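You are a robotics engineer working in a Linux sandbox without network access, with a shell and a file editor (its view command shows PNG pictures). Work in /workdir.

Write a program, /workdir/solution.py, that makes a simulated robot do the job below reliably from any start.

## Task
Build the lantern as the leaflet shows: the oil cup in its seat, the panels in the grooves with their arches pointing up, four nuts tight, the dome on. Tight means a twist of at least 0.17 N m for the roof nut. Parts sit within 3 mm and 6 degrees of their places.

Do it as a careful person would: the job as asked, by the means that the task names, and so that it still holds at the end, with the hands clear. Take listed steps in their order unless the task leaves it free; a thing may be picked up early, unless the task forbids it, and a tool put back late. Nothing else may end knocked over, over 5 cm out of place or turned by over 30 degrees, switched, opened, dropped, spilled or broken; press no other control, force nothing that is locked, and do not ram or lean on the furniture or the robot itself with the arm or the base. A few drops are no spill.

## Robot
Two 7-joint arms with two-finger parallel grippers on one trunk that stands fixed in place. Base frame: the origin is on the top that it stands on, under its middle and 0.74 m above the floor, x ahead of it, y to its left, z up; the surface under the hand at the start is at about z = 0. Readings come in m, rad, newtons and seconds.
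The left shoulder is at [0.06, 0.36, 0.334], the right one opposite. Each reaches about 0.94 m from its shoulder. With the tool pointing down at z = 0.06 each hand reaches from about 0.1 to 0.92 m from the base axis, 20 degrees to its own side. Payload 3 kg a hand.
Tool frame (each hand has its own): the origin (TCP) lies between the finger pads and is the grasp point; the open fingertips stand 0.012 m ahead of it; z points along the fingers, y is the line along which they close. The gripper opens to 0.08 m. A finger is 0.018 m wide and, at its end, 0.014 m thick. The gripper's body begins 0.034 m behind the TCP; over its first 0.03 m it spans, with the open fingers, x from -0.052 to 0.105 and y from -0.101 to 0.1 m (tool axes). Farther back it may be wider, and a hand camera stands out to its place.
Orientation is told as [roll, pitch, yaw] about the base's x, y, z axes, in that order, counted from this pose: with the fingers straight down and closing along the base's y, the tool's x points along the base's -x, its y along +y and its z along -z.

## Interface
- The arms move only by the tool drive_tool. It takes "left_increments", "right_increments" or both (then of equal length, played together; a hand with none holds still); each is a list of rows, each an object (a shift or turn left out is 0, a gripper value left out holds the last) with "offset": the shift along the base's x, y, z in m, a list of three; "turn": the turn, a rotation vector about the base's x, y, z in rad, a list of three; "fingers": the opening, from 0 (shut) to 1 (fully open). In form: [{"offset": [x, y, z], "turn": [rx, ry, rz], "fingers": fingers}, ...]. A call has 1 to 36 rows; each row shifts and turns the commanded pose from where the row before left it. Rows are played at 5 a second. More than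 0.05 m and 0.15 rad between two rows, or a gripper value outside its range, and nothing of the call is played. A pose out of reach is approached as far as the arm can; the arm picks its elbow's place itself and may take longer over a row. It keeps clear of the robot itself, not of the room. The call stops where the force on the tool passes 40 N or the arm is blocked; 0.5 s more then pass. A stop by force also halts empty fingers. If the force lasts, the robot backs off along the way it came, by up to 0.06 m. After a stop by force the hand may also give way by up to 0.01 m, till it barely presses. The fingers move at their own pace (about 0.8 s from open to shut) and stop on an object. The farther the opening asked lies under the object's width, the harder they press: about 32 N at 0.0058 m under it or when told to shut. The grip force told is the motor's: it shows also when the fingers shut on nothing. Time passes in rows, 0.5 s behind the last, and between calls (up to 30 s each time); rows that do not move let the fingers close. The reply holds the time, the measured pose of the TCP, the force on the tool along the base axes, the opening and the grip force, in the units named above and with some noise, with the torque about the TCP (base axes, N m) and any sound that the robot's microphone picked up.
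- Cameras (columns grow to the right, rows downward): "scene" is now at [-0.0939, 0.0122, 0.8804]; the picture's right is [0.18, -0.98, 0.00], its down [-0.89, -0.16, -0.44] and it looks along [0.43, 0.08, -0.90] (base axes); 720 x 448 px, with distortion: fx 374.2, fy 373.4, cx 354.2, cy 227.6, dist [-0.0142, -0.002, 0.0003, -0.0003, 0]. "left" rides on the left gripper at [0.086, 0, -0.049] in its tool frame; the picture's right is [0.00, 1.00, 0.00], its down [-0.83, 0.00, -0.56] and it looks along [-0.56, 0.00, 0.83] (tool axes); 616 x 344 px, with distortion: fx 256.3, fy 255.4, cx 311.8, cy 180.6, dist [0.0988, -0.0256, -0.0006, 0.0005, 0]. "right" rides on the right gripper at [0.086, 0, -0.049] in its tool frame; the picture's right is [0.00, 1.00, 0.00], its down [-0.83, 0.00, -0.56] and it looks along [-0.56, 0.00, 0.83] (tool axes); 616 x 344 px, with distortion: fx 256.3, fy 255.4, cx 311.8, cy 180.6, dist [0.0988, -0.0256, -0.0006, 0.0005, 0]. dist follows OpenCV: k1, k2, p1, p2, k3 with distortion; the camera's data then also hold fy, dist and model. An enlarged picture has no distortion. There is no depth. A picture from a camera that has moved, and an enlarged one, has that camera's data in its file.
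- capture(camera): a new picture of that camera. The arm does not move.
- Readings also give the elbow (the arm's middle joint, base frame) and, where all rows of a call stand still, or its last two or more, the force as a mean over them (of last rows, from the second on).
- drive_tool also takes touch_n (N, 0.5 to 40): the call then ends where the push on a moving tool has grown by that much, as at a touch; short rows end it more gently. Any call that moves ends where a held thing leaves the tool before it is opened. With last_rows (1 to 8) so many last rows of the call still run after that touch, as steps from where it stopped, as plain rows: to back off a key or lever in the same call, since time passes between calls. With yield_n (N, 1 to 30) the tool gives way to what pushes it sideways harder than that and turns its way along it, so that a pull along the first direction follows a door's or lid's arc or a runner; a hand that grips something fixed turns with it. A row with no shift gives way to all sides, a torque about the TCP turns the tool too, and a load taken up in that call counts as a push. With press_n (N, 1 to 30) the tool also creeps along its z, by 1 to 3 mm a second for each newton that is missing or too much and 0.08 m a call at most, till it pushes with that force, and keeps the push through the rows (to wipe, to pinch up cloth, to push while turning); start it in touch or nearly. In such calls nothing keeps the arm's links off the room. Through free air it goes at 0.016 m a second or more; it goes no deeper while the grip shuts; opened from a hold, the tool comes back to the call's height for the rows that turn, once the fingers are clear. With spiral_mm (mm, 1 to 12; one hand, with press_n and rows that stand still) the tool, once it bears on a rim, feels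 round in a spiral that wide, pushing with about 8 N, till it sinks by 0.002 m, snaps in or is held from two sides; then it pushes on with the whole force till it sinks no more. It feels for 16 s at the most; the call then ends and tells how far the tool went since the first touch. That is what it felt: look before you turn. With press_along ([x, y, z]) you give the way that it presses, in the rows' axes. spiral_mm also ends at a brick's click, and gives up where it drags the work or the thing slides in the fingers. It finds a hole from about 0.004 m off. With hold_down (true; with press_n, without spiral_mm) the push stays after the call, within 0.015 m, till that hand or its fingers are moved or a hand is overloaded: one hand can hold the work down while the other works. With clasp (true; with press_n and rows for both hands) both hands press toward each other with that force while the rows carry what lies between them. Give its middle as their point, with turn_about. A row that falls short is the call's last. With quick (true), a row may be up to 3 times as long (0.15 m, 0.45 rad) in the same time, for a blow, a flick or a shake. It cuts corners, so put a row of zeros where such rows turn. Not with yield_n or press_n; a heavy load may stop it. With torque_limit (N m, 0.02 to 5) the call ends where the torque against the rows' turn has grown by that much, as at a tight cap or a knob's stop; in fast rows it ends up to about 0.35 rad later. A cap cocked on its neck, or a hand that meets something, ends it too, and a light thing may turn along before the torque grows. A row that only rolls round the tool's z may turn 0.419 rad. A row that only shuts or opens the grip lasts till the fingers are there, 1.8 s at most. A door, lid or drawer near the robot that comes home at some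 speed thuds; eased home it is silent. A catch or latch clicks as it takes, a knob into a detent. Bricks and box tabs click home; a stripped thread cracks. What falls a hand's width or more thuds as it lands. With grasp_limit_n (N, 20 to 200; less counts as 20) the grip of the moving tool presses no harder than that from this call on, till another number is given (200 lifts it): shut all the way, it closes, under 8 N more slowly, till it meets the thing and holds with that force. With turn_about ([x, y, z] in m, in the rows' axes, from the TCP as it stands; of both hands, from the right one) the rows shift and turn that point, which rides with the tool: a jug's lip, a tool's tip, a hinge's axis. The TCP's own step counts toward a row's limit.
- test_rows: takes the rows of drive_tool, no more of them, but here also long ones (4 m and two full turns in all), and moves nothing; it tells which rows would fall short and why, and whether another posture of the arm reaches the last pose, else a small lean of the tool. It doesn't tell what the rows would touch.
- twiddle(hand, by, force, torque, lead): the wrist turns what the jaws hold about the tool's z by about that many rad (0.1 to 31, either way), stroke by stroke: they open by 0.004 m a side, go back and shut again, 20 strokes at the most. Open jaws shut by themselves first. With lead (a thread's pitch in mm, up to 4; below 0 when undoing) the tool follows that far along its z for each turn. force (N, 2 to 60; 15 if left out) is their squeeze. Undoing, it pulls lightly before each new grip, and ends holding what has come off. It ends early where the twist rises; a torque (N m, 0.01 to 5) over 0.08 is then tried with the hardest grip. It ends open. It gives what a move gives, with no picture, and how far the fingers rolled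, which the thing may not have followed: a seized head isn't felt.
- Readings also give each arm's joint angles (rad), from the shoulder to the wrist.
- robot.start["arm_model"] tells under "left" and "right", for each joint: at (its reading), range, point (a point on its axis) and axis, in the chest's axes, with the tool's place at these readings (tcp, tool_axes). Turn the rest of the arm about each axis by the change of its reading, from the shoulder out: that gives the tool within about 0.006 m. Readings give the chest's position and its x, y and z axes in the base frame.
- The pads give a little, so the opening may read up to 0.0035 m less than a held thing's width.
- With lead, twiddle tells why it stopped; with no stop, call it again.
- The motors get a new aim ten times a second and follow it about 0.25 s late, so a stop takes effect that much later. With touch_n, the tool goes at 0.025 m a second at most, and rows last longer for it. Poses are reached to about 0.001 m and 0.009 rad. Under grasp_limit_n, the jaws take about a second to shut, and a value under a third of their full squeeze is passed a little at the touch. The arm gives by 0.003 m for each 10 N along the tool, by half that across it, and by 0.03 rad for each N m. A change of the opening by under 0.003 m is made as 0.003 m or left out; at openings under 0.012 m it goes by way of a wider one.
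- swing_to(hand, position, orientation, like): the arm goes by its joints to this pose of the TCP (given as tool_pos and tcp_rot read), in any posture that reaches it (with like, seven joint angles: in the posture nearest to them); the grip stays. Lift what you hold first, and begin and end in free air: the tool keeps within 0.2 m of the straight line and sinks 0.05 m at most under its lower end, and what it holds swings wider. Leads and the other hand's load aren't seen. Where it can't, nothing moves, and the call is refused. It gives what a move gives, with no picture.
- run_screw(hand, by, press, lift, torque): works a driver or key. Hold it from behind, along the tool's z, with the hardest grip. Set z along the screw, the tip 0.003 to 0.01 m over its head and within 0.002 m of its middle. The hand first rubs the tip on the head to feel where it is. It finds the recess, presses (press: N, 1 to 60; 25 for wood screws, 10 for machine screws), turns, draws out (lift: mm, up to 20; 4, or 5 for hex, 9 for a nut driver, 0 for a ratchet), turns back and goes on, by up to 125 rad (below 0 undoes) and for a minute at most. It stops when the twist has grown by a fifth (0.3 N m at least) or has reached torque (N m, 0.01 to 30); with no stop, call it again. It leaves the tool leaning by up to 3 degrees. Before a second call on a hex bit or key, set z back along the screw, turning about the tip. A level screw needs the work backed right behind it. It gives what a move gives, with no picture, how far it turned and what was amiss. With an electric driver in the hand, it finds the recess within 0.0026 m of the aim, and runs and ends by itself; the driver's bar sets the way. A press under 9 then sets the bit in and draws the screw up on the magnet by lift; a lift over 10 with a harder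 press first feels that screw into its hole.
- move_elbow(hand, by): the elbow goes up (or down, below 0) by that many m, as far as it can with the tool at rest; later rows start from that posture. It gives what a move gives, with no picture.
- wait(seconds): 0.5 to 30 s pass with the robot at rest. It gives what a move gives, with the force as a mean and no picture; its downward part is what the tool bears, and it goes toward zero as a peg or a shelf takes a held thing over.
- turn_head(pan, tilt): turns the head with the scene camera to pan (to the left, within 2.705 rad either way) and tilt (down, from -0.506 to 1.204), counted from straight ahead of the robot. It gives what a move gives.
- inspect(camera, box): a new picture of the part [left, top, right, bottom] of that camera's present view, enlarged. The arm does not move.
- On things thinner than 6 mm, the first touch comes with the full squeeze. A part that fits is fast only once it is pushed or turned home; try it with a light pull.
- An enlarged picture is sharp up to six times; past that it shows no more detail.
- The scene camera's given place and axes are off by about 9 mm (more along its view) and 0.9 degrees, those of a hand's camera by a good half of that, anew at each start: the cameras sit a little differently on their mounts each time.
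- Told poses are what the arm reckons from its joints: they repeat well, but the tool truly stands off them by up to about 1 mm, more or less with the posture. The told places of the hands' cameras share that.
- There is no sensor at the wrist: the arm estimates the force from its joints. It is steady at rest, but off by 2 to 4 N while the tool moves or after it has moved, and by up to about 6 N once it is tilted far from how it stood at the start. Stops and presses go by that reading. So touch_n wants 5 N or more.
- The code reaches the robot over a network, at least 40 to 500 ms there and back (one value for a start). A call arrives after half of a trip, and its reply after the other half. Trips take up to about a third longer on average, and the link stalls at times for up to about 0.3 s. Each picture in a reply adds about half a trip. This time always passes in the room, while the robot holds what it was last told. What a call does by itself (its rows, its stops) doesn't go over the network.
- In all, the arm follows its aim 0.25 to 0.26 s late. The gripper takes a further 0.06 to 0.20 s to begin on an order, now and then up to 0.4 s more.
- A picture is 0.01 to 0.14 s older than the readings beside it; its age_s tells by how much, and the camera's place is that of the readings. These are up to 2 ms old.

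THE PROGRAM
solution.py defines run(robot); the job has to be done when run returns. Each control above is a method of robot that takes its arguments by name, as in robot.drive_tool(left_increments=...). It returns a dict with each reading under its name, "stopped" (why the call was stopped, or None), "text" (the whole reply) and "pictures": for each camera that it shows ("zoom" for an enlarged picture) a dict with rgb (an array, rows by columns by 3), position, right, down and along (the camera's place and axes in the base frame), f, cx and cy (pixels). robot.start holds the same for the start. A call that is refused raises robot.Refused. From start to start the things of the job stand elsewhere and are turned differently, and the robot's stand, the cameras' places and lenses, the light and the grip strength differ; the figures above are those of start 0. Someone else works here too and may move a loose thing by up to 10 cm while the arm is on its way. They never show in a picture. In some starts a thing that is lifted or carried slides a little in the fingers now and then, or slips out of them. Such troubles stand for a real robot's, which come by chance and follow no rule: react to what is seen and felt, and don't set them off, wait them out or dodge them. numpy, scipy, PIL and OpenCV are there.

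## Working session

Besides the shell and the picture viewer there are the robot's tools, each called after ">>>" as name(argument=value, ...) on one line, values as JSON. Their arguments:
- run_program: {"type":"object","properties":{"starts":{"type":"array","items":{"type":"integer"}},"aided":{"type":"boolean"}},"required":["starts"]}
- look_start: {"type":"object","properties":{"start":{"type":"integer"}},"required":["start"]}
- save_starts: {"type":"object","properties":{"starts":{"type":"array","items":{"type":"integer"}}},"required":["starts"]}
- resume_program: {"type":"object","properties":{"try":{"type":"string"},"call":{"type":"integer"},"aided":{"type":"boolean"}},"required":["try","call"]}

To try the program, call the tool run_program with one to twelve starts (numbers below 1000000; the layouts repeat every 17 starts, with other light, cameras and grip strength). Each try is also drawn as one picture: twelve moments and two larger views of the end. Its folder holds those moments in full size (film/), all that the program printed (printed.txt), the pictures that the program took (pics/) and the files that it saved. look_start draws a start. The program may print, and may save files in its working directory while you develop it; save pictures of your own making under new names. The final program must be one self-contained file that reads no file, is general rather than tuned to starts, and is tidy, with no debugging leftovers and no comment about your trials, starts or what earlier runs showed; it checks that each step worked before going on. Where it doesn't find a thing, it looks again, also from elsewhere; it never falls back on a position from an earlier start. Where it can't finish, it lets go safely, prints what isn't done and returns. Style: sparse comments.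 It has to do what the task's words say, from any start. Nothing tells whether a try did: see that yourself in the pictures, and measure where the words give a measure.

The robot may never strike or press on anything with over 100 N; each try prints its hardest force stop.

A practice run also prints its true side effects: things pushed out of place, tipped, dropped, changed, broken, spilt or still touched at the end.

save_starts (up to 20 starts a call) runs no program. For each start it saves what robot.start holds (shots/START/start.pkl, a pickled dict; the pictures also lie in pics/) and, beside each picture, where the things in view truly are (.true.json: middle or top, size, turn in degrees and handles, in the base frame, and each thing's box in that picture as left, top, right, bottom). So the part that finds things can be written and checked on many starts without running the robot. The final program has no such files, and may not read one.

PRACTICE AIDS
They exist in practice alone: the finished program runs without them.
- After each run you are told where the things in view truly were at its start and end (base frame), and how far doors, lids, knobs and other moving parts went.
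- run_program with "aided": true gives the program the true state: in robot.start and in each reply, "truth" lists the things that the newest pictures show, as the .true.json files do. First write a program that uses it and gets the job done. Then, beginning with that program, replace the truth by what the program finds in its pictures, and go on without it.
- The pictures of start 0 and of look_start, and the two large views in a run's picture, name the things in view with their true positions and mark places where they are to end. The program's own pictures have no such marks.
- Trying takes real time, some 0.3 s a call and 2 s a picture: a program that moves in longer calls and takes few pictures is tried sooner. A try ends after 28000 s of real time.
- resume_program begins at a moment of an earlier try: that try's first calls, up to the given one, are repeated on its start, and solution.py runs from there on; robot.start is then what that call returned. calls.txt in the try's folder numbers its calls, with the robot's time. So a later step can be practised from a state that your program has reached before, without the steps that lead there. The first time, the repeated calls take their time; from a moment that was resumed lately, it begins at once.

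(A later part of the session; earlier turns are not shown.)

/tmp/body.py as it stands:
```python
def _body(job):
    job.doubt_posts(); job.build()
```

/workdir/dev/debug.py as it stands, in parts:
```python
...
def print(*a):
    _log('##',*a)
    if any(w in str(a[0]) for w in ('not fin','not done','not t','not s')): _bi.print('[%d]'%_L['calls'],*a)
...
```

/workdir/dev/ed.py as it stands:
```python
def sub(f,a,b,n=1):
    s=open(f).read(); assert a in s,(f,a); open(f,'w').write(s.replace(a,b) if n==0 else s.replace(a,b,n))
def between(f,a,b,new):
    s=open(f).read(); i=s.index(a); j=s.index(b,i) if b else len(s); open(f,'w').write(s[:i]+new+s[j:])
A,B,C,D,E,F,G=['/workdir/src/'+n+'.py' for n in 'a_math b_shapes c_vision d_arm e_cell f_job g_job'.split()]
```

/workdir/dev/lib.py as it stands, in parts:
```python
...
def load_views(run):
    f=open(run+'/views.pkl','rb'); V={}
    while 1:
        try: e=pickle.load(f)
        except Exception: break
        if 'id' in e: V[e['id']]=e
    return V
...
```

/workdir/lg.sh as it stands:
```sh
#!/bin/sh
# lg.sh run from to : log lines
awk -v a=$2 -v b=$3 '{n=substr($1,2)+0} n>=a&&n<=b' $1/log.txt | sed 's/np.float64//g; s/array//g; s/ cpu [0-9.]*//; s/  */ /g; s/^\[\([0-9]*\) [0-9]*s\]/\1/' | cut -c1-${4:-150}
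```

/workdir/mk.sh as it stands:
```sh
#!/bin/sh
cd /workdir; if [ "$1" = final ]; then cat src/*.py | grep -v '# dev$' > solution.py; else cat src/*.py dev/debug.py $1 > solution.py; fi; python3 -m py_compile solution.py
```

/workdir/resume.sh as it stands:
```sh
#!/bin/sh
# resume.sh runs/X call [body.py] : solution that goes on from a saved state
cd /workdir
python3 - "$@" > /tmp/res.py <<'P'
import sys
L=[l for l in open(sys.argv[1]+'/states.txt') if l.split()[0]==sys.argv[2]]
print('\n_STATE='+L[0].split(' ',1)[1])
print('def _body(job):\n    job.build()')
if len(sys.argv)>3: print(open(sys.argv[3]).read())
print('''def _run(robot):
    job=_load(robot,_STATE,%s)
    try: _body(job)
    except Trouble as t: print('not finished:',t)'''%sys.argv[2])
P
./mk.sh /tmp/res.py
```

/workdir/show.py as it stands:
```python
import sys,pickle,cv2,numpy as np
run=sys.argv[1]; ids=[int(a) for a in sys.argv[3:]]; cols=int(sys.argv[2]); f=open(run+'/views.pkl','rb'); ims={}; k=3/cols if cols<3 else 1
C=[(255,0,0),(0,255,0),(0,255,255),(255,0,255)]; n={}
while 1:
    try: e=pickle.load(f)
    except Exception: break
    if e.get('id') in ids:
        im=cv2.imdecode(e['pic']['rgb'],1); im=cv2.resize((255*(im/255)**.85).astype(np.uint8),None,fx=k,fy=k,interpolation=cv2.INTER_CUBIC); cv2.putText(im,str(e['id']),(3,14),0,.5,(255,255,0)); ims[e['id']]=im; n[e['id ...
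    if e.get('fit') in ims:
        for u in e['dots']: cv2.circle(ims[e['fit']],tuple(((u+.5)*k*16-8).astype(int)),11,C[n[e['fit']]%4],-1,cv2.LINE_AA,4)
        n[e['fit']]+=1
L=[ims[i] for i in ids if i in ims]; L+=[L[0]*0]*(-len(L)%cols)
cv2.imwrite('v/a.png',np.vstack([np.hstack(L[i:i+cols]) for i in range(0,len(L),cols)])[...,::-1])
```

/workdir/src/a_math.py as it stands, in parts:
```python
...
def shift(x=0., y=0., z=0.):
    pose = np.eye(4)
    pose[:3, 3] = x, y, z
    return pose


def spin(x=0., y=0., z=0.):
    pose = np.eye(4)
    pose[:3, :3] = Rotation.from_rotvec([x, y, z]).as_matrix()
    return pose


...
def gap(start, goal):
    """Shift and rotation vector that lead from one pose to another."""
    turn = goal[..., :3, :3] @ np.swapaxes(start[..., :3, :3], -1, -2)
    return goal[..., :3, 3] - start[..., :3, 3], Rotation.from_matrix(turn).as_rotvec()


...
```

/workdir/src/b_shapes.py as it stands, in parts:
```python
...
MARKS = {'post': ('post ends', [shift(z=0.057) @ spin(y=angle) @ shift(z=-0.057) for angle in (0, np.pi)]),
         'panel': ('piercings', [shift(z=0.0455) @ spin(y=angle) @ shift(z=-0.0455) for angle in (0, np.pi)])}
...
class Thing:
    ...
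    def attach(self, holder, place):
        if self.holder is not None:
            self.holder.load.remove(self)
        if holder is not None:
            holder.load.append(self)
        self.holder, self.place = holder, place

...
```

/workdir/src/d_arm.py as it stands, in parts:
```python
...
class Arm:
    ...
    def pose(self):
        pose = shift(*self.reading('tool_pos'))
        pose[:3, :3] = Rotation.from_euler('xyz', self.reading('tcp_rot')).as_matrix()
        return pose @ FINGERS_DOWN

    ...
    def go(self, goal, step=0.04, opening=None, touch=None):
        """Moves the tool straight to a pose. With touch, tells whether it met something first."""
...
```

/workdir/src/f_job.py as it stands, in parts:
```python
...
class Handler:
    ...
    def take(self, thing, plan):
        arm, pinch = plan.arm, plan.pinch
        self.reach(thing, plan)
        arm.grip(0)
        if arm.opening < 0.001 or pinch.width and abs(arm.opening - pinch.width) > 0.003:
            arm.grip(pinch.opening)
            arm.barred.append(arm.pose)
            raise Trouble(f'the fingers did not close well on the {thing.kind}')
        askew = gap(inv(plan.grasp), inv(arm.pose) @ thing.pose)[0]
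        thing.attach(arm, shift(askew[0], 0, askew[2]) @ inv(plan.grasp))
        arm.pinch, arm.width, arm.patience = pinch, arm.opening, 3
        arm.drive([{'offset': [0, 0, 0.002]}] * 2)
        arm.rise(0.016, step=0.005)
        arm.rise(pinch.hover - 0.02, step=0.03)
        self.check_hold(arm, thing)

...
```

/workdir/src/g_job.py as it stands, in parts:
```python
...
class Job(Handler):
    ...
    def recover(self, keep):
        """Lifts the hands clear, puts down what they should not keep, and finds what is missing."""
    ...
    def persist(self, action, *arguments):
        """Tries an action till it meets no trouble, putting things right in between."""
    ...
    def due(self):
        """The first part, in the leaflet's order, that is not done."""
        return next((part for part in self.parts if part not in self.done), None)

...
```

View /workdir/v/a.png

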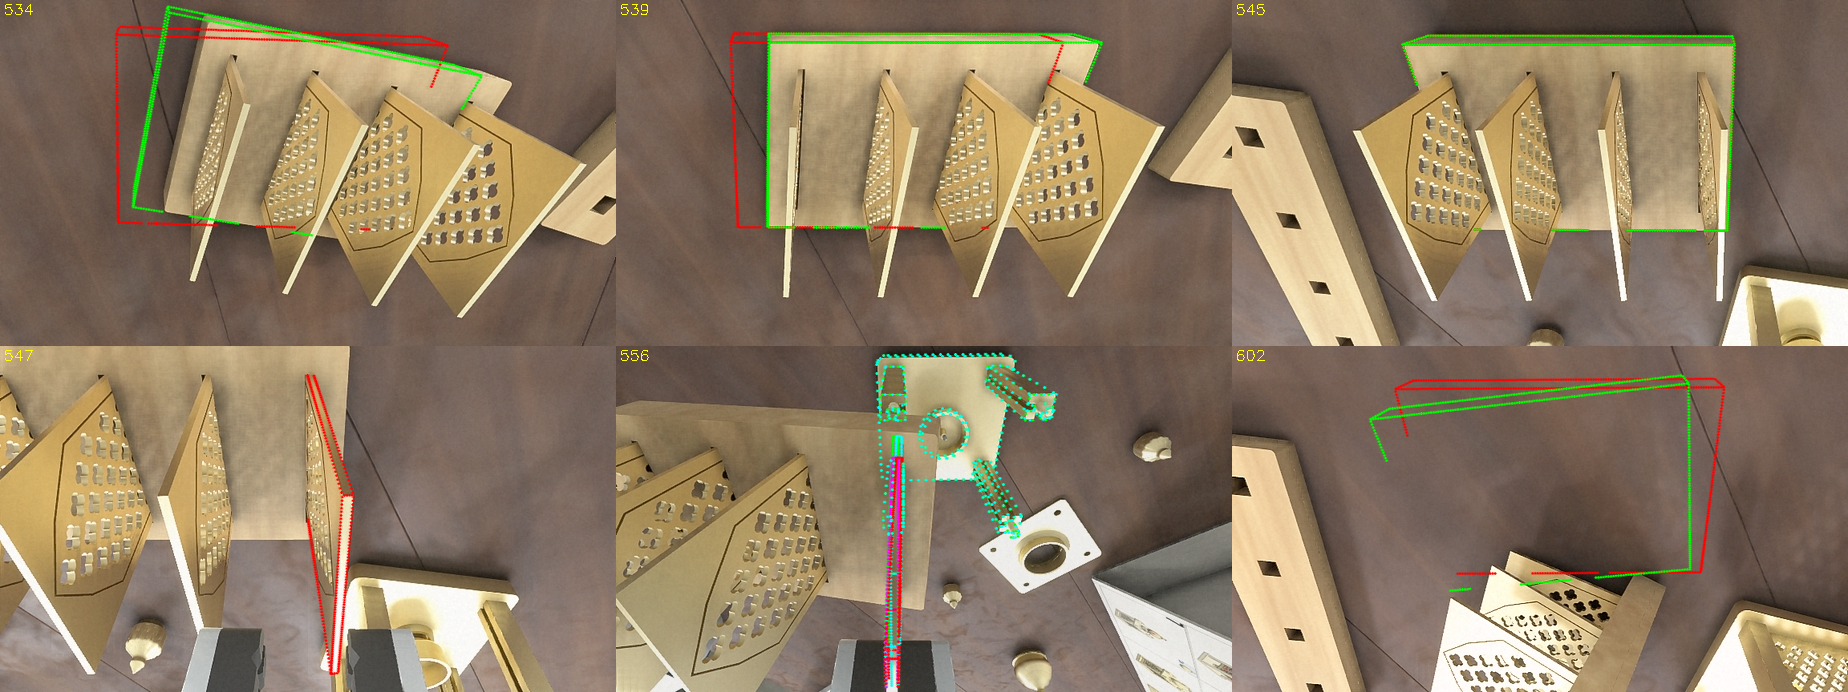

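```bash
cd /workdir; cat > /tmp/e.py <<'E'
exec(open('/workdir/dev/ed.py').read())
sub(F,'''        askew = gap(inv(plan.grasp), inv(arm.pose) @ thing.pose)[0]
        thing.attach(arm, shift(askew[0], 0, askew[2]) @ inv(plan.grasp))
        arm.pinch, arm.width, arm.patience = pinch, arm.opening, 3
''','''        askew, socketed = gap(inv(plan.grasp), inv(arm.pose) @ thing.pose)[0], thing.holder and thing.kind in MARKS
        thing.attach(arm, shift(askew[0], 0, askew[2]) @ inv(plan.grasp))
        arm.pinch, arm.width, arm.patience = pinch, arm.opening, 3
        if socketed:
            # A part that leans in its socket would jam and take its holder along.
            pivot = shift(*(thing.pose @ shift(z=0.007))[:3, 3])
            arm.go(pivot @ spin(*np.cross(thing.pose[:3, 2], [0, 0, 1])) @ inv(pivot) @ arm.pose, step=0.003)
''')
E
python3 /tmp/e.py; cut -d' ' -f1 runs/048_start96/states.txt | head -12| tr '\n' ' '; ./resume.sh runs/047_start96 487
```

```text
487 507 532 534 537 539 542 581 583 598 602 655 
```

>>> resume_program(try="047_start96", call=487, aided=true)

```text
start 96: the program ran to its end; ended at 2188 s after 472 calls; force stops 0; side effects: none; picture: runs/049_start96/film.png
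truly, at the start (base frame, m): lantern base middle [0.45, 0.021, 0.009], turned -126.0 degrees; oil cup middle [0.26, -0.09, 0.013], turned -122.0 degrees; lantern roof middle [0.464, -0.188, 0.009], turned -85.0 degrees; grooved post middle [0.249, 0.3, 0.064], turned -125.0 degrees; pierced panel middle [0.375, 0.223, 0.052], turned -107.0 degrees; grooved post middle [0.219, 0.258, 0.064], turned -125.0 degrees; pierced panel middle [0.413, 0.212, 0.052], turned -107.0 degrees; grooved post middle [0.19, 0.215, 0.064], turned -125.0 degrees; pierced panel middle [0.451, 0.2, 0.052], turned -107.0 degrees; grooved post middle [0.16, 0.172, 0.064], turned -125.0 degrees; pierced panel middle [0.49, 0.188, 0.052], turned -107.0 degrees; lantern dome middle [0.355, -0.403, 0.039], turned 165.0 degrees; roof nut middle [0.211, -0.325, 0.012], turned 178.0 degrees; roof nut middle [0.312, -0.186, 0.012], turned -77.0 degrees; roof nut middle [0.348, -0.278, 0.012], turned 53.0 degrees; roof nut middle [0.166, -0.064, 0.012], turned -168.0 degrees
truly, at the end (base frame, m): lantern base middle [0.451, 0.021, 0.009], turned -129.0 degrees; lantern roof middle [0.451, 0.021, 0.114], turned -39.0 degrees; grooved post middle [0.458, -0.037, 0.06], turned 49.0 degrees; pierced panel middle [0.426, -0.011, 0.059], turned 141.0 degrees; grooved post middle [0.445, 0.079, 0.06], turned -132.0 degrees; pierced panel middle [0.477, 0.053, 0.059], turned 142.0 degrees; grooved post middle [0.394, 0.015, 0.06], turned -43.0 degrees; pierced panel middle [0.42, 0.047, 0.059], turned 52.0 degrees; lantern dome middle [0.451, 0.021, 0.155], turned -159.0 degrees; roof nut middle [0.394, 0.015, 0.125], turned 176.0 degrees; roof nut middle [0.445, 0.079, 0.125], turned 147.0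 degrees; roof nut middle [0.458, -0.037, 0.125], turned -48.0 degrees; roof nut middle [0.509, 0.027, 0.125], turned 106.0 degrees; panel rack middle [0.405, 0.217, 0.011], turned -117.0 degrees; post rack middle [0.204, 0.236, 0.008], turned -125.0 degrees
```

```bash
cd /workdir; cut -d' ' -f1 runs/047_start97/states.txt | awk '$1>740&&$1<800' | tr '\n' ' '; cat > /tmp/body.py <<'E'
def _body(job):
    job.recover(None)
    while job.due().kind!='nut': job.persist(job.advance)
E
./resume.sh runs/047_start97 764 /tmp/body.py
```

```text
748 764 788 793 
```

>>> resume_program(try="047_start97", call=764, aided=true)

```text
start 97: the program ran to its end; ended at 1593 s after 82 calls; force stops 0; side effects: none; picture: runs/050_start97/film.png
truly, at the start (base frame, m): lantern base middle [0.29, 0.02, 0.009], turned -161.0 degrees; oil cup middle [0.455, -0.103, 0.013], turned 20.0 degrees; lantern roof middle [0.295, -0.197, 0.009], turned -91.0 degrees; grooved post middle [0.233, 0.319, 0.064], turned -94.0 degrees; pierced panel middle [0.409, 0.232, 0.052], turned -86.0 degrees; grooved post middle [0.229, 0.267, 0.064], turned -94.0 degrees; pierced panel middle [0.449, 0.234, 0.052], turned -86.0 degrees; grooved post middle [0.226, 0.215, 0.064], turned -94.0 degrees; pierced panel middle [0.488, 0.237, 0.052], turned -86.0 degrees; grooved post middle [0.222, 0.163, 0.064], turned -94.0 degrees; pierced panel middle [0.528, 0.239, 0.052], turned -86.0 degrees; lantern dome middle [0.312, -0.366, 0.039], turned -36.0 degrees; roof nut middle [0.397, -0.292, 0.012], turned -127.0 degrees; roof nut middle [0.444, -0.194, 0.012], turned 118.0 degrees; roof nut middle [0.34, -0.416, 0.012], turned -99.0 degrees; roof nut middle [0.452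, -0.329, 0.012], turned -81.0 degrees
truly, at the end (base frame, m): lantern base middle [0.294, 0.018, 0.009], turned -163.0 degrees; oil cup middle [0.294, 0.018, 0.026], turned 26.0 degrees; lantern roof middle [0.294, 0.018, 0.114], turned -163.0 degrees; grooved post middle [0.345, -0.008, 0.06], turned 107.0 degrees; pierced panel middle [0.333, 0.031, 0.059], turned -73.0 degrees; grooved post middle [0.242, 0.045, 0.06], turned -73.0 degrees; pierced panel middle [0.306, -0.021, 0.059], turned 17.0 degrees; grooved post middle [0.321, 0.07, 0.06], turned -164.0 degrees; pierced panel middle [0.281, 0.058, 0.059], turned 18.0 degrees; grooved post middle [0.266, -0.033, 0.06], turned 17.0 degrees; pierced panel middle [0.255, 0.006, 0.059], turned -73.0 degrees; lantern dome middle [0.312, -0.366, 0.039], turned -36.0 degrees; roof nut middle [0.423, -0.282, 0.017], turned -59.0 degrees; roof nut middle [0.486, 0.083, 0.011], turned -107.0 degrees; roof nut middle [0.541, 0.021, 0.017], turned 61.0 degrees; roof nut middle [0.6, 0.099, 0.017], turned -90.0 degrees
```

```bash
cd /workdir; ./lg.sh runs/050_start97 0 2000 130 | grep -e "##" -e STOP | head -20; ./resume.sh runs/047_start98 550 /tmp/body.py
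```

```text
810 ## panel left [-0.1 0.9 -0.8] [-0.5 -0.3 0.7]
822 ## panels [([0.91, 0.78]), ([0.85, 0.86]), ([0.87, 0.92]), ([0.91, 0.88, 0.84])]
842 ## roof left [ 0.1 -0.2 -0.5] [ 0.9 -0.1 -2.4]
```

>>> resume_program(try="047_start98", call=550, aided=true)

```text
start 98: the program ran to its end; ended at 1157 s after 156 calls; force stops 0; side effects: none; picture: runs/051_start98/film.png
truly, at the start (base frame, m): lantern base middle [0.359, 0.181, 0.009], turned -32.0 degrees; oil cup middle [0.479, 0.23, 0.013], turned 138.0 degrees; lantern roof middle [0.364, -0.06, 0.009], turned 153.0 degrees; grooved post middle [0.283, 0.5, 0.064], turned -85.0 degrees; pierced panel middle [0.507, 0.423, 0.052], turned -67.0 degrees; grooved post middle [0.287, 0.448, 0.064], turned -85.0 degrees; pierced panel middle [0.544, 0.438, 0.052], turned -67.0 degrees; grooved post middle [0.291, 0.396, 0.064], turned -85.0 degrees; pierced panel middle [0.581, 0.454, 0.052], turned -67.0 degrees; grooved post middle [0.295, 0.344, 0.064], turned -85.0 degrees; pierced panel middle [0.618, 0.469, 0.052], turned -67.0 degrees; lantern dome middle [0.425, -0.213, 0.039], turned -88.0 degrees; roof nut middle [0.17, 0.121, 0.012], turned 11.0 degrees; roof nut middle [0.164, -0.047, 0.012], turned 74.0 degrees; roof nut middle [0.564, 0.21, 0.012], turned -165.0 degrees; roof nut middle [0.241, 0.2, 0.012], turned 162.0 degrees
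truly, at the end (base frame, m): lantern base middle [0.359, 0.181, 0.009], turned -32.0 degrees; oil cup middle [0.36, 0.181, 0.026], turned 164.0 degrees; lantern roof middle [0.359, 0.181, 0.114], turned -122.0 degrees; grooved post middle [0.416, 0.194, 0.06], turned 147.0 degrees; pierced panel middle [0.337, 0.146, 0.059], turned -32.0 degrees; grooved post middle [0.303, 0.168, 0.06], turned -32.0 degrees; pierced panel middle [0.325, 0.203, 0.059], turned 58.0 degrees; grooved post middle [0.372, 0.124, 0.06], turned 58.0 degrees; pierced panel middle [0.382, 0.216, 0.059], turned -32.0 degrees; grooved post middle [0.347, 0.237, 0.06], turned -122.0 degrees; pierced panel middle [0.394, 0.158, 0.059], turned 58.0 degrees; lantern dome middle [0.425, -0.213, 0.039], turned -88.0 degrees; roof nut middle [0.261, 0.039, 0.017], turned 0.0 degrees; roof nut middle [0.22, -0.039, 0.017], turned 63.0 degrees; roof nut middle [0.479, 0.062, 0.017], turned 120.0 degrees; roof nut middle [0.579, 0.123, 0.017], turned 114.0 degrees
```

```bash
cd /workdir; ./lg.sh runs/051_start98 0 2000 130 | grep -e "##" -e STOP | head -30
```

```text
571 ## votes [ 1.09 -0.55]
576 ## votes [ 0.48 -0.18]
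595 ## votes [ 0.06 -0.19]
613 ## panel left [ 0.1 -0.5 0.1] [-0.8 1.8 0.8]
639 ## panel left [ 0. 0.1 -0.2] [-0.4 0.6 1.4]
651 ## panels [([0.86, 0.83, 0.78]), ([0.76, 0.8 , 0.77]), ([0.78, 0.7 , 0.83]), ([0.74, 0.87, 0.73])]
655 ## trouble: the roof is not where it was
702 ## roof left [-0.2 0.7 0.2] [ 0.8 0. -2.1]
```

```bash
cd /workdir; ./lg.sh runs/051_start98 651 680 130 | grep -e "roof" | grep -v merit| head -8; ./mk.sh dev/faults.py; cat sum2.sh
```

```text
651 choose ('roof', 0.65, 'right', ([ 0.76, 0.14, 0.01, 2.63, -0. , 0.37, 1.25]), 'pinch 0 tilt 0')
651 approach roof 
653 fit v653 roof 0.33 mv [-2.2 0. 0. ] [ 0. 0. -0.2] err [ 1.1 -0.8 0. ] -0.3 tilt 0.0/0
653 fit v653 roof 0.72 mv [-4.5 1.3 0. ] [ 0. 0. -0.2] err [-1.3 0.5 0. ] -0.3 tilt 0.0/0
655 fit v655 roof 0.09 mv [-1.2 1.7 0. ] [0. 0. 0.7] err [-64.5 25.2 0. ] -6.6 tilt 0.0/0
655 fit v655 roof 0.10 mv [-0.9 3.8 0. ] [ 0. 0. -0.8] err [-64.2 27.3 0. ] -8.1 tilt 0.0/0
655 ## trouble: the roof is not where it was
655 recover roof
#!/bin/sh
./sum.sh "$@" | sed -E 's/ \| [0-9]+:(!the held thing left the tool \(injected\)|HEARD [a-z_]* thud|lay_down nut|fetch nut|REFUSED swing_to)//g; s/ \| T[0-9]//g; s/; the commanded[^|]*//g; s/the hand met something on its way down to/met/g; s/no hand can bring the ([a-z]*) to its place/nohand/g; s/ than was planned for//g'
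```

>>> run_program(starts=[99,100,101,102,103,104,105,106], aided=true)

```text
start 99: the program ran to its end; ended at 2152 s after 929 calls; force stops 0; side effects: none; picture: runs/052_start99/film.png
truly, at the start (base frame, m): lantern base middle [0.183, -0.181, 0.009], turned -144.0 degrees; oil cup middle [0.434, -0.272, 0.013], turned 2.0 degrees; lantern roof middle [0.479, -0.1, 0.009], turned -152.0 degrees; grooved post middle [0.142, 0.188, 0.064], turned -78.0 degrees; pierced panel middle [0.486, 0.052, 0.052], turned -90.0 degrees; grooved post middle [0.153, 0.137, 0.064], turned -78.0 degrees; pierced panel middle [0.526, 0.052, 0.052], turned -90.0 degrees; grooved post middle [0.164, 0.086, 0.064], turned -78.0 degrees; pierced panel middle [0.566, 0.052, 0.052], turned -90.0 degrees; grooved post middle [0.175, 0.036, 0.064], turned -78.0 degrees; pierced panel middle [0.606, 0.051, 0.052], turned -90.0 degrees; lantern dome middle [0.478, -0.358, 0.039], turned 13.0 degrees; roof nut middle [0.641, -0.202, 0.012], turned 175.0 degrees; roof nut middle [0.354, -0.248, 0.012], turned 54.0 degrees; roof nut middle [0.343, -0.165, 0.012], turned 12.0 degrees; roof nut middle [0.334, -0.51, 0.012], turned 137.0 degrees
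truly, at the end (base frame, m): lantern base middle [0.238, -0.098, 0.009], turned -149.0 degrees; lantern roof middle [0.237, -0.097, 0.114], turned -59.0 degrees; grooved post middle [0.182, -0.084, 0.06], turned -61.0 degrees; grooved post middle [0.294, -0.112, 0.06], turned 118.0 degrees; pierced panel middle [0.259, -0.133, 0.059], turned -149.0 degrees; grooved post middle [0.224, -0.153, 0.06], turned 28.0 degrees; pierced panel middle [0.217, -0.062, 0.059], turned 31.0 degrees; grooved post middle [0.252, -0.042, 0.06], turned -153.0 degrees; pierced panel middle [0.202, -0.119, 0.059], turned -59.0 degrees; lantern dome middle [0.238, -0.097, 0.155], turned 45.0 degrees; roof nut middle [0.224, -0.153, 0.126], turned 149.0 degrees; roof nut middle [0.182, -0.084, 0.126], turned -96.0 degrees; roof nut middle [0.252, -0.042, 0.125], turned 119.0 degrees; roof nut middle [0.294, -0.112, 0.126], turned -128.0 degrees

start 100: the program ran to its end; ended at 2138 s after 1165 calls; force stops 0; side effects: none; picture: runs/052_start100/film.png
truly, at the start (base frame, m): lantern base middle [0.293, 0.132, 0.009], turned 10.0 degrees; oil cup middle [0.248, -0.086, 0.013], turned 48.0 degrees; lantern roof middle [0.435, -0.057, 0.009], turned 77.0 degrees; grooved post middle [0.273, 0.396, 0.064], turned -101.0 degrees; pierced panel middle [0.461, 0.39, 0.052], turned -98.0 degrees; grooved post middle [0.263, 0.345, 0.064], turned -101.0 degrees; pierced panel middle [0.501, 0.384, 0.052], turned -98.0 degrees; grooved post middle [0.253, 0.294, 0.064], turned -101.0 degrees; pierced panel middle [0.541, 0.379, 0.052], turned -98.0 degrees; grooved post middle [0.243, 0.243, 0.064], turned -101.0 degrees; pierced panel middle [0.58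, 0.373, 0.052], turned -98.0 degrees; lantern dome middle [0.415, -0.308, 0.039], turned 165.0 degrees; roof nut middle [0.329, -0.168, 0.012], turned 11.0 degrees; roof nut middle [0.399, -0.205, 0.012], turned -77.0 degrees; roof nut middle [0.433, 0.16, 0.012], turned 38.0 degrees; roof nut middle [0.474, -0.234, 0.012], turned 74.0 degrees
truly, at the end (base frame, m): lantern base middle [0.293, 0.131, 0.009], turned 10.0 degrees; oil cup middle [0.293, 0.131, 0.026], turned -2.0 degrees; lantern roof middle [0.45, -0.155, 0.009], turned 79.0 degrees; grooved post middle [0.345, 0.098, 0.06], turned 100.0 degrees; pierced panel middle [0.462, 0.39, 0.052], turned -98.0 degrees; grooved post middle [0.256, 0.082, 0.06], turned 10.0 degrees; pierced panel middle [0.337, 0.139, 0.058], turned -79.0 degrees; grooved post middle [0.246, 0.164, 0.06], turned -80.0 degrees; pierced panel middle [0.286, 0.172, 0.059], turned -170.0 degrees; grooved post middle [0.329, 0.179, 0.06], turned -170.0 degrees; pierced panel middle [0.298, 0.092, 0.065], turned -168.0 degrees; lantern dome middle [0.415, -0.308, 0.039], turned 165.0 degrees; roof nut middle [0.32, -0.142, 0.017], turned -90.0 degrees; roof nut middle [0.321, -0.078, 0.017], turned 61.0 degrees; roof nut middle [0.521, 0.158, 0.017], turned -58.0 degrees; roof nut middle [0.52, 0.06, 0.017], turned 178.0 degrees
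[1160] not finished: the post could not be mounted
[1164] not done: a post is not in its place
[1164] not done: a post is not in its place
[1164] not done: a post is not in its place
[1164] not done: a panel is not in its place
[1164] not done: a roof is not in its place
[1164] not done: a nut is not in its place
[1164] not done: a nut is not in its place
[1164] not done: a nut is not in its place
[1164] not done: a nut is not in its place
[1164] not done: a dome is not in its place

start 101: the program ran to its end; ended at 2184 s after 1034 calls; force stops 0; side effects: none; picture: runs/052_start101/film.png
truly, at the start (base frame, m): lantern base middle [0.353, 0.045, 0.009], turned 124.0 degrees; oil cup middle [0.407, -0.168, 0.013], turned -78.0 degrees; lantern roof middle [0.538, -0.058, 0.009], turned 65.0 degrees; grooved post middle [0.239, 0.421, 0.064], turned -98.0 degrees; pierced panel middle [0.329, 0.231, 0.052], turned -108.0 degrees; grooved post middle [0.232, 0.37, 0.064], turned -98.0 degrees; pierced panel middle [0.367, 0.219, 0.052], turned -108.0 degrees; grooved post middle [0.225, 0.318, 0.064], turned -98.0 degrees; pierced panel middle [0.406, 0.207, 0.052], turned -108.0 degrees; grooved post middle [0.218, 0.267, 0.064], turned -98.0 degrees; pierced panel middle [0.444, 0.194, 0.052], turned -108.0 degrees; lantern dome middle [0.288, -0.184, 0.039], turned 146.0 degrees; roof nut middle [0.214, 0.012, 0.012], turned -11.0 degrees; roof nut middle [0.215, -0.039, 0.012], turned 172.0 degrees; roof nut middle [0.261, -0.349, 0.012], turned 117.0 degrees; roof nut middle [0.384, -0.225, 0.012], turned 160.0 degrees
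truly, at the end (base frame, m): lantern base middle [0.351, 0.045, 0.009], turned 123.0 degrees; lantern roof middle [0.351, 0.044, 0.114], turned -147.0 degrees; grooved post middle [0.363, 0.101, 0.06], turned -151.0 degrees; pierced panel middle [0.374, 0.011, 0.059], turned -146.0 degrees; grooved post middle [0.408, 0.033, 0.06], turned 119.0 degrees; pierced panel middle [0.317, 0.022, 0.059], turned -56.0 degrees; grooved post middle [0.295, 0.056, 0.06], turned -58.0 degrees; pierced panel middle [0.329, 0.079, 0.059], turned 35.0 degrees; grooved post middle [0.339, -0.012, 0.06], turned 29.0 degrees; pierced panel middle [0.385, 0.067, 0.059], turned -56.0 degrees; lantern dome middle [0.351, 0.044, 0.155], turned -31.0 degrees; roof nut middle [0.363, 0.101, 0.126], turned -125.0 degrees; roof nut middle [0.408, 0.033, 0.125], turned -113.0 degrees; roof nut middle [0.295, 0.056, 0.126], turned 123.0 degrees; roof nut middle [0.339, -0.012, 0.125], turned -153.0 degrees

start 102: the program ran to its end; ended at 2761 s after 1251 calls; force stops 2, the hardest at 40 N; side effects: none; picture: runs/052_start102/film.png
truly, at the start (base frame, m): lantern base middle [0.436, 0.186, 0.009], turned 117.0 degrees; oil cup middle [0.473, -0.128, 0.013], turned -3.0 degrees; lantern roof middle [0.437, 0.024, 0.009], turned -157.0 degrees; grooved post middle [0.251, 0.398, 0.064], turned -89.0 degrees; pierced panel middle [0.318, 0.419, 0.052], turned -90.0 degrees; grooved post middle [0.252, 0.346, 0.064], turned -89.0 degrees; pierced panel middle [0.358, 0.419, 0.052], turned -90.0 degrees; grooved post middle [0.252, 0.294, 0.064], turned -89.0 degrees; pierced panel middle [0.398, 0.419, 0.052], turned -90.0 degrees; grooved post middle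 [0.253, 0.242, 0.064], turned -89.0 degrees; pierced panel middle [0.438, 0.42, 0.052], turned -90.0 degrees; lantern dome middle [0.366, -0.313, 0.039], turned 72.0 degrees; roof nut middle [0.26, -0.088, 0.012], turned -47.0 degrees; roof nut middle [0.474, -0.229, 0.012], turned -112.0 degrees; roof nut middle [0.173, -0.201, 0.012], turned 14.0 degrees; roof nut middle [0.239, 0.006, 0.012], turned -176.0 degrees
truly, at the end (base frame, m): lantern base middle [0.436, 0.186, 0.009], turned 118.0 degrees; lantern roof middle [0.436, 0.185, 0.114], turned 118.0 degrees; grooved post middle [0.38, 0.202, 0.06], turned -65.0 degrees; pierced panel middle [0.4, 0.166, 0.059], turned -61.0 degrees; grooved post middle [0.491, 0.169, 0.06], turned 114.0 degrees; pierced panel middle [0.455, 0.149, 0.059], turned 29.0 degrees; grooved post middle [0.419, 0.13, 0.06], turned 25.0 degrees; pierced panel middle [0.417, 0.222, 0.059], turned -151.0 degrees; pierced panel middle [0.472, 0.205, 0.059], turned 119.0 degrees; lantern dome middle [0.436, 0.185, 0.155], turned 160.0 degrees; roof nut middle [0.491, 0.169, 0.125], turned 78.0 degrees; roof nut middle [0.38, 0.202, 0.126], turned -12.0 degrees; roof nut middle [0.452, 0.241, 0.125], turned -174.0 degrees; roof nut middle [0.419, 0.131, 0.126], turned -134.0 degrees

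start 103: the program ran to its end; ended at 2670 s after 1247 calls; force stops 0; side effects: none; picture: runs/052_start103/film.png
truly, at the start (base frame, m): lantern base middle [0.611, 0.323, 0.009], turned -41.0 degrees; oil cup middle [0.39, 0.227, 0.013], turned 31.0 degrees; lantern roof middle [0.424, 0.047, 0.009], turned -91.0 degrees; pierced panel middle [0.325, 0.388, 0.052], turned -58.0 degrees; pierced panel middle [0.359, 0.409, 0.052], turned -58.0 degrees; pierced panel middle [0.393, 0.43, 0.052], turned -58.0 degrees; pierced panel middle [0.427, 0.451, 0.052], turned -58.0 degrees; lantern dome middle [0.5, 0.173, 0.039], turned -172.0 degrees; roof nut middle [0.46, -0.103, 0.012], turned -175.0 degrees; roof nut middle [0.274, 0.168, 0.012], turned 99.0 degrees; roof nut middle [0.22, 0.192, 0.012], turned 13.0 degrees; roof nut middle [0.087, 0.101, 0.012], turned -175.0 degrees; panel rack middle [0.374, 0.419, 0.011], turned -58.0 degrees; lantern leaflet middle [0.622, -0.238, 0.133], turned -92.0 degrees
truly, at the end (base frame, m): lantern base middle [0.547, 0.294, 0.009], turned -39.0 degrees; oil cup middle [0.548, 0.295, 0.026], turned 37.0 degrees; lantern roof middle [0.547, 0.294, 0.114], turned 142.0 degrees; grooved post middle [0.541, 0.352, 0.06], turned -133.0 degrees; pierced panel middle [0.515, 0.32, 0.059], turned -129.0 degrees; grooved post middle [0.605, 0.3, 0.06], turned 137.0 degrees; pierced panel middle [0.579, 0.268, 0.059], turned -128.0 degrees; grooved post middle [0.553, 0.237, 0.06], turned 47.0 degrees; pierced panel middle [0.573, 0.326, 0.059], turned -38.0 degrees; grooved post middle [0.49, 0.288, 0.06], turned -42.0 degrees; pierced panel middle [0.521, 0.262, 0.059], turned -38.0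 degrees; lantern dome middle [0.547, 0.294, 0.155], turned -94.0 degrees; roof nut middle [0.605, 0.3, 0.125], turned -136.0 degrees; roof nut middle [0.553, 0.237, 0.125], turned -15.0 degrees; roof nut middle [0.541, 0.352, 0.125], turned -87.0 degrees; roof nut middle [0.49, 0.288, 0.125], turned -93.0 degrees

start 104: the program ran to its end; ended at 1260 s after 713 calls; force stops 0; side effects: none; picture: runs/052_start104/film.png
truly, at the start (base frame, m): lantern base middle [0.37, 0.021, 0.009], turned -120.0 degrees; oil cup middle [0.232, 0.004, 0.013], turned -139.0 degrees; lantern roof middle [0.147, -0.131, 0.009], turned 147.0 degrees; grooved post middle [0.207, 0.276, 0.064], turned -87.0 degrees; pierced panel middle [0.399, 0.226, 0.052], turned -101.0 degrees; grooved post middle [0.21, 0.224, 0.064], turned -87.0 degrees; pierced panel middle [0.438, 0.219, 0.052], turned -101.0 degrees; grooved post middle [0.213, 0.172, 0.064], turned -87.0 degrees; pierced panel middle [0.478, 0.211, 0.052], turned -101.0 degrees; grooved post middle [0.215, 0.12, 0.064], turned -87.0 degrees; pierced panel middle [0.517, 0.203, 0.052], turned -101.0 degrees; lantern dome middle [0.261, -0.355, 0.039], turned 115.0 degrees; roof nut middle [0.439, -0.155, 0.012], turned -175.0 degrees; roof nut middle [0.375, -0.227, 0.012], turned 148.0 degrees; roof nut middle [0.25, -0.445, 0.012], turned -139.0 degrees; roof nut middle [0.259, -0.171, 0.012], turned -44.0 degrees
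truly, at the end (base frame, m): lantern base middle [0.37, 0.021, 0.009], turned -120.0 degrees; oil cup middle [0.371, 0.021, 0.026], turned -93.0 degrees; lantern roof middle [0.147, -0.131, 0.009], turned 147.0 degrees; grooved post middle [0.429, 0.04, 0.06], turned 150.0 degrees; pierced panel middle [0.393, 0.06, 0.058], turned 151.0 degrees; grooved post middle [0.357, 0.08, 0.06], turned -120.0 degrees; pierced panel middle [0.406, -0.001, 0.061], turned -118.0 degrees; grooved post middle [0.314, 0.006, 0.06], turned -30.0 degrees; pierced panel middle [0.479, 0.21, 0.051], turned -101.0 degrees; grooved post middle [0.383, -0.039, 0.06], turned 60.0 degrees; pierced panel middle [0.518, 0.203, 0.051], turned -101.0 degrees; lantern dome middle [0.261, -0.355, 0.039], turned 115.0 degrees; roof nut middle [0.422, 0.439, 0.017], turned -31.0 degrees; roof nut middle [0.342, -0.178, 0.017], turned 60.0 degrees; roof nut middle [0.54, -0.1, 0.017], turned 143.0 degrees; roof nut middle [0.56, -0.001, 0.017], turned -8.0 degrees
[710] not finished: too many troubles in one step
[713] not done: a post is not in its place
[713] not done: a post is not in its place
[713] not done: a post is not in its place
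[713] not done: a post is not in its place
[713] not done: a panel is not in its place
[713] not done: a panel is not in its place
[713] not done: a panel is not in its place
[713] not done: a roof is not in its place
[713] not done: a nut is not in its place
[713] not done: a nut is not in its place
[713] not done: a nut is not in its place
[713] not done: a nut is not in its place
[713] not done: a dome is not in its place

start 105: the program ran to its end; ended at 1814 s after 895 calls; force stops 1, the hardest at 40 N; side effects: none; picture: runs/052_start105/film.png
truly, at the start (base frame, m): lantern base middle [0.314, 0.006, 0.009], turned 80.0 degrees; oil cup middle [0.253, -0.341, 0.013], turned 7.0 degrees; lantern roof middle [0.534, -0.056, 0.009], turned -90.0 degrees; grooved post middle [0.231, 0.311, 0.064], turned -112.0 degrees; pierced panel middle [0.302, 0.27, 0.052], turned -91.0 degrees; grooved post middle [0.211, 0.262, 0.064], turned -112.0 degrees; pierced panel middle [0.342, 0.27, 0.052], turned -91.0 degrees; grooved post middle [0.192, 0.214, 0.064], turned -112.0 degrees; pierced panel middle [0.382, 0.269, 0.052], turned -91.0 degrees; grooved post middle [0.172, 0.166, 0.064], turned -112.0 degrees; pierced panel middle [0.422, 0.269, 0.052], turned -91.0 degrees; lantern dome middle [0.439, -0.507, 0.039], turned 62.0 degrees; roof nut middle [0.472, -0.418, 0.012], turned -160.0 degrees; roof nut middle [0.271, -0.201, 0.012], turned 26.0 degrees; roof nut middle [0.397, -0.161, 0.012], turned 119.0 degrees; roof nut middle [0.358, -0.229, 0.012], turned 151.0 degrees
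truly, at the end (base frame, m): lantern base middle [0.314, 0.007, 0.009], turned 82.0 degrees; oil cup middle [0.315, 0.007, 0.026], turned 178.0 degrees; lantern roof middle [0.314, 0.007, 0.114], turned 172.0 degrees; grooved post middle [0.28, 0.054, 0.06], turned -102.0 degrees; grooved post middle [0.349, -0.039, 0.06], turned 78.0 degrees; pierced panel middle [0.274, 0.013, 0.059], turned 83.0 degrees; grooved post middle [0.268, -0.027, 0.06], turned -11.0 degrees; pierced panel middle [0.308, -0.033, 0.059], turned 172.0 degrees; lantern dome middle [0.313, 0.007, 0.155], turned 128.0 degrees; roof nut middle [0.268, -0.027, 0.126], turned -77.0 degrees; roof nut middle [0.349, -0.039, 0.125], turned -97.0 degrees; roof nut middle [0.36, 0.042, 0.126], turned 113.0 degrees; roof nut middle [0.28, 0.054, 0.126], turned -126.0 degrees

start 106: the program ran to its end; ended at 1985 s after 957 calls; force stops 0; side effects: none; picture: runs/052_start106/film.png
truly, at the start (base frame, m): lantern base middle [0.302, 0.08, 0.009], turned -31.0 degrees; oil cup middle [0.405, -0.207, 0.013], turned 143.0 degrees; lantern roof middle [0.333, -0.1, 0.009], turned -173.0 degrees; grooved post middle [0.264, 0.371, 0.064], turned -114.0 degrees; pierced panel middle [0.466, 0.288, 0.052], turned -104.0 degrees; grooved post middle [0.243, 0.323, 0.064], turned -114.0 degrees; pierced panel middle [0.505, 0.279, 0.052], turned -104.0 degrees; grooved post middle [0.223, 0.275, 0.064], turned -114.0 degrees; pierced panel middle [0.544, 0.269, 0.052], turned -104.0 degrees; grooved post middle [0.202, 0.228, 0.064], turned -114.0 degrees; pierced panel middle [0.583, 0.26, 0.052], turned -104.0 degrees; lantern dome middle [0.533, 0.002, 0.039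], turned -57.0 degrees; roof nut middle [0.322, -0.227, 0.012], turned 19.0 degrees; roof nut middle [0.402, -0.391, 0.012], turned -52.0 degrees; roof nut middle [0.232, -0.091, 0.012], turned 19.0 degrees; roof nut middle [0.179, 0.044, 0.012], turned -130.0 degrees
truly, at the end (base frame, m): lantern base middle [0.299, 0.079, 0.009], turned -28.0 degrees; lantern roof middle [0.299, 0.079, 0.114], turned -117.0 degrees; grooved post middle [0.244, 0.062, 0.06], turned -31.0 degrees; pierced panel middle [0.318, 0.115, 0.059], turned -28.0 degrees; grooved post middle [0.282, 0.134, 0.06], turned -122.0 degrees; pierced panel middle [0.335, 0.06, 0.059], turned 63.0 degrees; grooved post middle [0.354, 0.095, 0.06], turned 148.0 degrees; pierced panel middle [0.28, 0.043, 0.059], turned 153.0 degrees; grooved post middle [0.316, 0.024, 0.06], turned 58.0 degrees; pierced panel middle [0.263, 0.098, 0.059], turned -117.0 degrees; lantern dome middle [0.299, 0.079, 0.155], turned -175.0 degrees; roof nut middle [0.316, 0.024, 0.126], turned -173.0 degrees; roof nut middle [0.244, 0.062, 0.126], turned -92.0 degrees; roof nut middle [0.354, 0.095, 0.126], turned 162.0 degrees; roof nut middle [0.282, 0.134, 0.125], turned 44.0 degrees
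```

```bash
cd /workdir; grep -B3 "passed its limit" runs/052_start10[25]/log.txt | grep -v -e "fit v" -e merit | cut -c1-150; for s in 100 104; do echo == $s; n=$(grep -m1 doubt_posts runs/052_start$s/log.txt | cut -d' ' -f1 | tr -d '['); ./lg.sh runs/052_start$s $((n-70)) $((n+170)) 150 | grep -v -e merit -e "fit v" -e recover -e make_room -e "choose" -e lay_down -e candid -e approach -e votes | cut -c1-90| head -30; done
```

```text
runs/052_start102/log.txt-[797 1551s] take nut 
runs/052_start102/log.txt:[802 1559s] STOP drive_tool stopped in row 4 (left hand): the force on the tool passed its limit at 40 N (the readings are f
runs/052_start102/log.txt:[802 1559s] ## trouble: stopped in row 4 (left hand): the force on the tool passed its limit at 40 N (the readings are from 
--
runs/052_start102/log.txt-[913 1882s] approach nut 
runs/052_start102/log.txt:[917 1892s] STOP drive_tool stopped in row 1 (right hand): the force on the tool passed its limit at 40 N (the readings are 
runs/052_start102/log.txt:[917 1892s] ## trouble: stopped in row 1 (right hand): the force on the tool passed its limit at 40 N (the readings are from
--
runs/052_start105/log.txt-[843 1651s] ## FAULT dome [314.   7. 138.]
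runs/052_start105/log.txt:[845 1654s] STOP drive_tool stopped in row 1 (right hand): the force on the tool passed its limit at 40 N (the readings are 
== 100
442 take panel 
450 insert left panel 
457 ## FAULT panel [301. 93. 110.]
458 HEARD drive_tool thud
459 ## trouble: the held thing left the tool (injected)
464 seek panel
486 take panel 
493 insert right panel 
503 ## panel left [ 0. -0.3 0.1] [ 0.3 0.7 -0.6]
503 release right panel base 
507 doubt_posts
507 straighten post
522 straighten post
537 straighten post
552 straighten post
574 take panel 
582 insert left panel 
592 ## panel left [-0.3 -0.2 0.5] [-3.2 0.8 6.9]
592 release left panel base 
596 doubt_posts
596 ## trouble: the panel is not seen in its place
598 seek panel
617 doubt_posts
617 straighten post
632 straighten post
647 straighten post
662 straighten post
== 104
624 take panel 
632 insert right panel 
642 ## panel left [-0.2 -0.1 -0.3] [ 0. 0.4 -1.4]
642 release right panel base 
650 take panel 
658 insert right panel 
665 ## FAULT panel [406. 0. 110.]
667 ## trouble: the held thing left the tool (injected)
672 seek panel
690 doubt_posts
690 straighten post
690 ## trouble: no hand reaches the post on the lantern
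692 straighten post
692 ## trouble: no hand reaches the post on the lantern
694 straighten post
694 ## trouble: no hand reaches the post on the lantern
696 straighten post
696 ## trouble: no hand reaches the post on the lantern
698 straighten post
698 ## trouble: no hand reaches the post on the lantern
700 straighten post
700 ## trouble: no hand reaches the post on the lantern
702 straighten post
702 ## trouble: no hand reaches the post on the lantern
704 straighten post
704 ## trouble: no hand reaches the post on the lantern
706 straighten post
706 ## trouble: no hand reaches the post on the lantern
708 straighten post
708 ## trouble: no hand reaches the post on the lantern
```

```bash
cd /workdir; ./lg.sh runs/052_start104 690 690 130 | grep -e merit | sort -k3 -r | head -4;  ./lg.sh runs/052_start100 464 507 130 | grep -e merit | sort -k3 -r | head -4; ./lg.sh runs/052_start100 482 486 130 | grep -v -e merit | tail -6; cat > /tmp/t.py <<'E'
exec(open('/workdir/dev/lib.py').read())
for run,ids in (('runs/052_start104',(660,690)),('runs/052_start100',(452,480,495,507,570,596))):
    V=load_views(run); V=list(V.values()) if isinstance(V,dict) else V
    for i in ids:
        e=min(V,key=lambda x:abs(x['id']-i))
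        print(run[-3:],e['id'],[(u['name'][-4:],np.round(np.array(u['centre'])*1000).astype(int).tolist(),u['tilt']) for u in e['truth'] if 'post' in u['name'] and 'rack' not in u['name'] or 'pierced' in u['name'] and u['centre'][1]<.2])
E
python3 /tmp/t.py; grep -h candidates runs/052_start104/log.txt | tail -1;  ./lg.sh runs/052_start100 464 490 130 | grep candid; python3 show.py runs/052_start104 3 685 686 687 688 689 690; cp v/a.png v/b.png;  python3 show.py runs/052_start100 3 477 478 479 480 481 482 483 484 485 486 507; python3 -c "
import cv2,numpy as np
cv2.imwrite('v/a.png',np.vstack([cv2.imread('v/b.png'),cv2.imread('v/a.png')]))"
```

```text
690 merit 0.77 (0.66 0.21) [406. -1. 62.] tilt 175 err [-0.4 0.4 1.3] 0.8 tilt 174.6/5
690 merit 0.67 (0.56 0.21) [403. -7. 60.] tilt 174 err [-3.3 -5.9 -0.7] 0.8 tilt 174.3/5
690 merit 0.65 (0.53 0.23) [406. -1. 61.] tilt 175 err [-0.3 -0.5 -0.3] 0.5 tilt 174.9/5
690 merit 0.63 (0.52 0.23) [413. -4. 62.] tilt 168 err [ 7. -3.3 1.4] 0.2 tilt 167.8/5
481 merit 0.88 (0.80 0.16) [305. 92. 57.] tilt 179 err [ 4.5 0.4 -2.1] -0.2 tilt 178.7/0
481 merit 0.87 (0.80 0.16) [306. 92. 57.] tilt 179 err [ 4.6 0.4 -2.1] -0.2 tilt 178.7/0
481 merit 0.87 (0.80 0.16) [305. 92. 57.] tilt 178 err [ 3.5 -0.1 -2. ] -0.2 tilt 178.5/0
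481 merit 0.87 (0.80 0.16) [300. 90. 57.] tilt 177 err [-1.3 -2. -2. ] -0.2 tilt 177.2/0
486 take panel 
104 659 [('post', [427, 36, 60], 0), ('anel', [391, 57, 59], 0), ('post', [355, 78, 60], 0), ('anel', [406, 1, 198], 0), ('post', [314, 6, 60], 0), ('post', [385, -35, 60], 0)]
104 690 [('post', [429, 40, 60], 5), ('anel', [393, 60, 58], 4), ('post', [357, 80, 60], 3), ('anel', [406, -1, 61], 5), ('post', [314, 6, 60], 0), ('post', [383, -39, 60], 5)]
100 451 [('post', [341, 100, 60], 0), ('post', [260, 85, 60], 0), ('post', [246, 165, 60], 0), ('post', [326, 180, 60], 0), ('anel', [300, 92, 199], 0)]
100 481 [('post', [341, 100, 60], 0), ('post', [260, 85, 60], 0), ('post', [246, 165, 60], 0), ('post', [326, 180, 60], 0), ('anel', [301, 92, 59], 0)]
100 494 [('post', [341, 99, 60], 0), ('post', [260, 85, 60], 0), ('post', [246, 165, 60], 0), ('post', [326, 180, 60], 0), ('anel', [298, 92, 197], 0)]
100 507 [('post', [345, 100, 60], 5), ('post', [256, 84, 60], 5), ('post', [246, 165, 60], 0), ('post', [326, 180, 60], 0), ('anel', [298, 92, 63], 1)]
100 572 [('post', [346, 100, 60], 5), ('post', [257, 83, 60], 5), ('post', [246, 165, 60], 0), ('post', [326, 180, 60], 0), ('anel', [299, 92, 63], 0)]
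100 596 [('post', [346, 101, 60], 5), ('post', [258, 83, 60], 5), ('post', [246, 164, 60], 0), ('anel', [329, 140, 59], 0), ('post', [326, 181, 60], 0), ('anel', [300, 92, 63], 1)]
[690 1223s] candidates (array([ 0.43, -0.05,  0.01]), [686, 688, 690]) cpu 10.5
481 candidates (([0.31, 0.06, 0.01]), [476, 478, 481])
```

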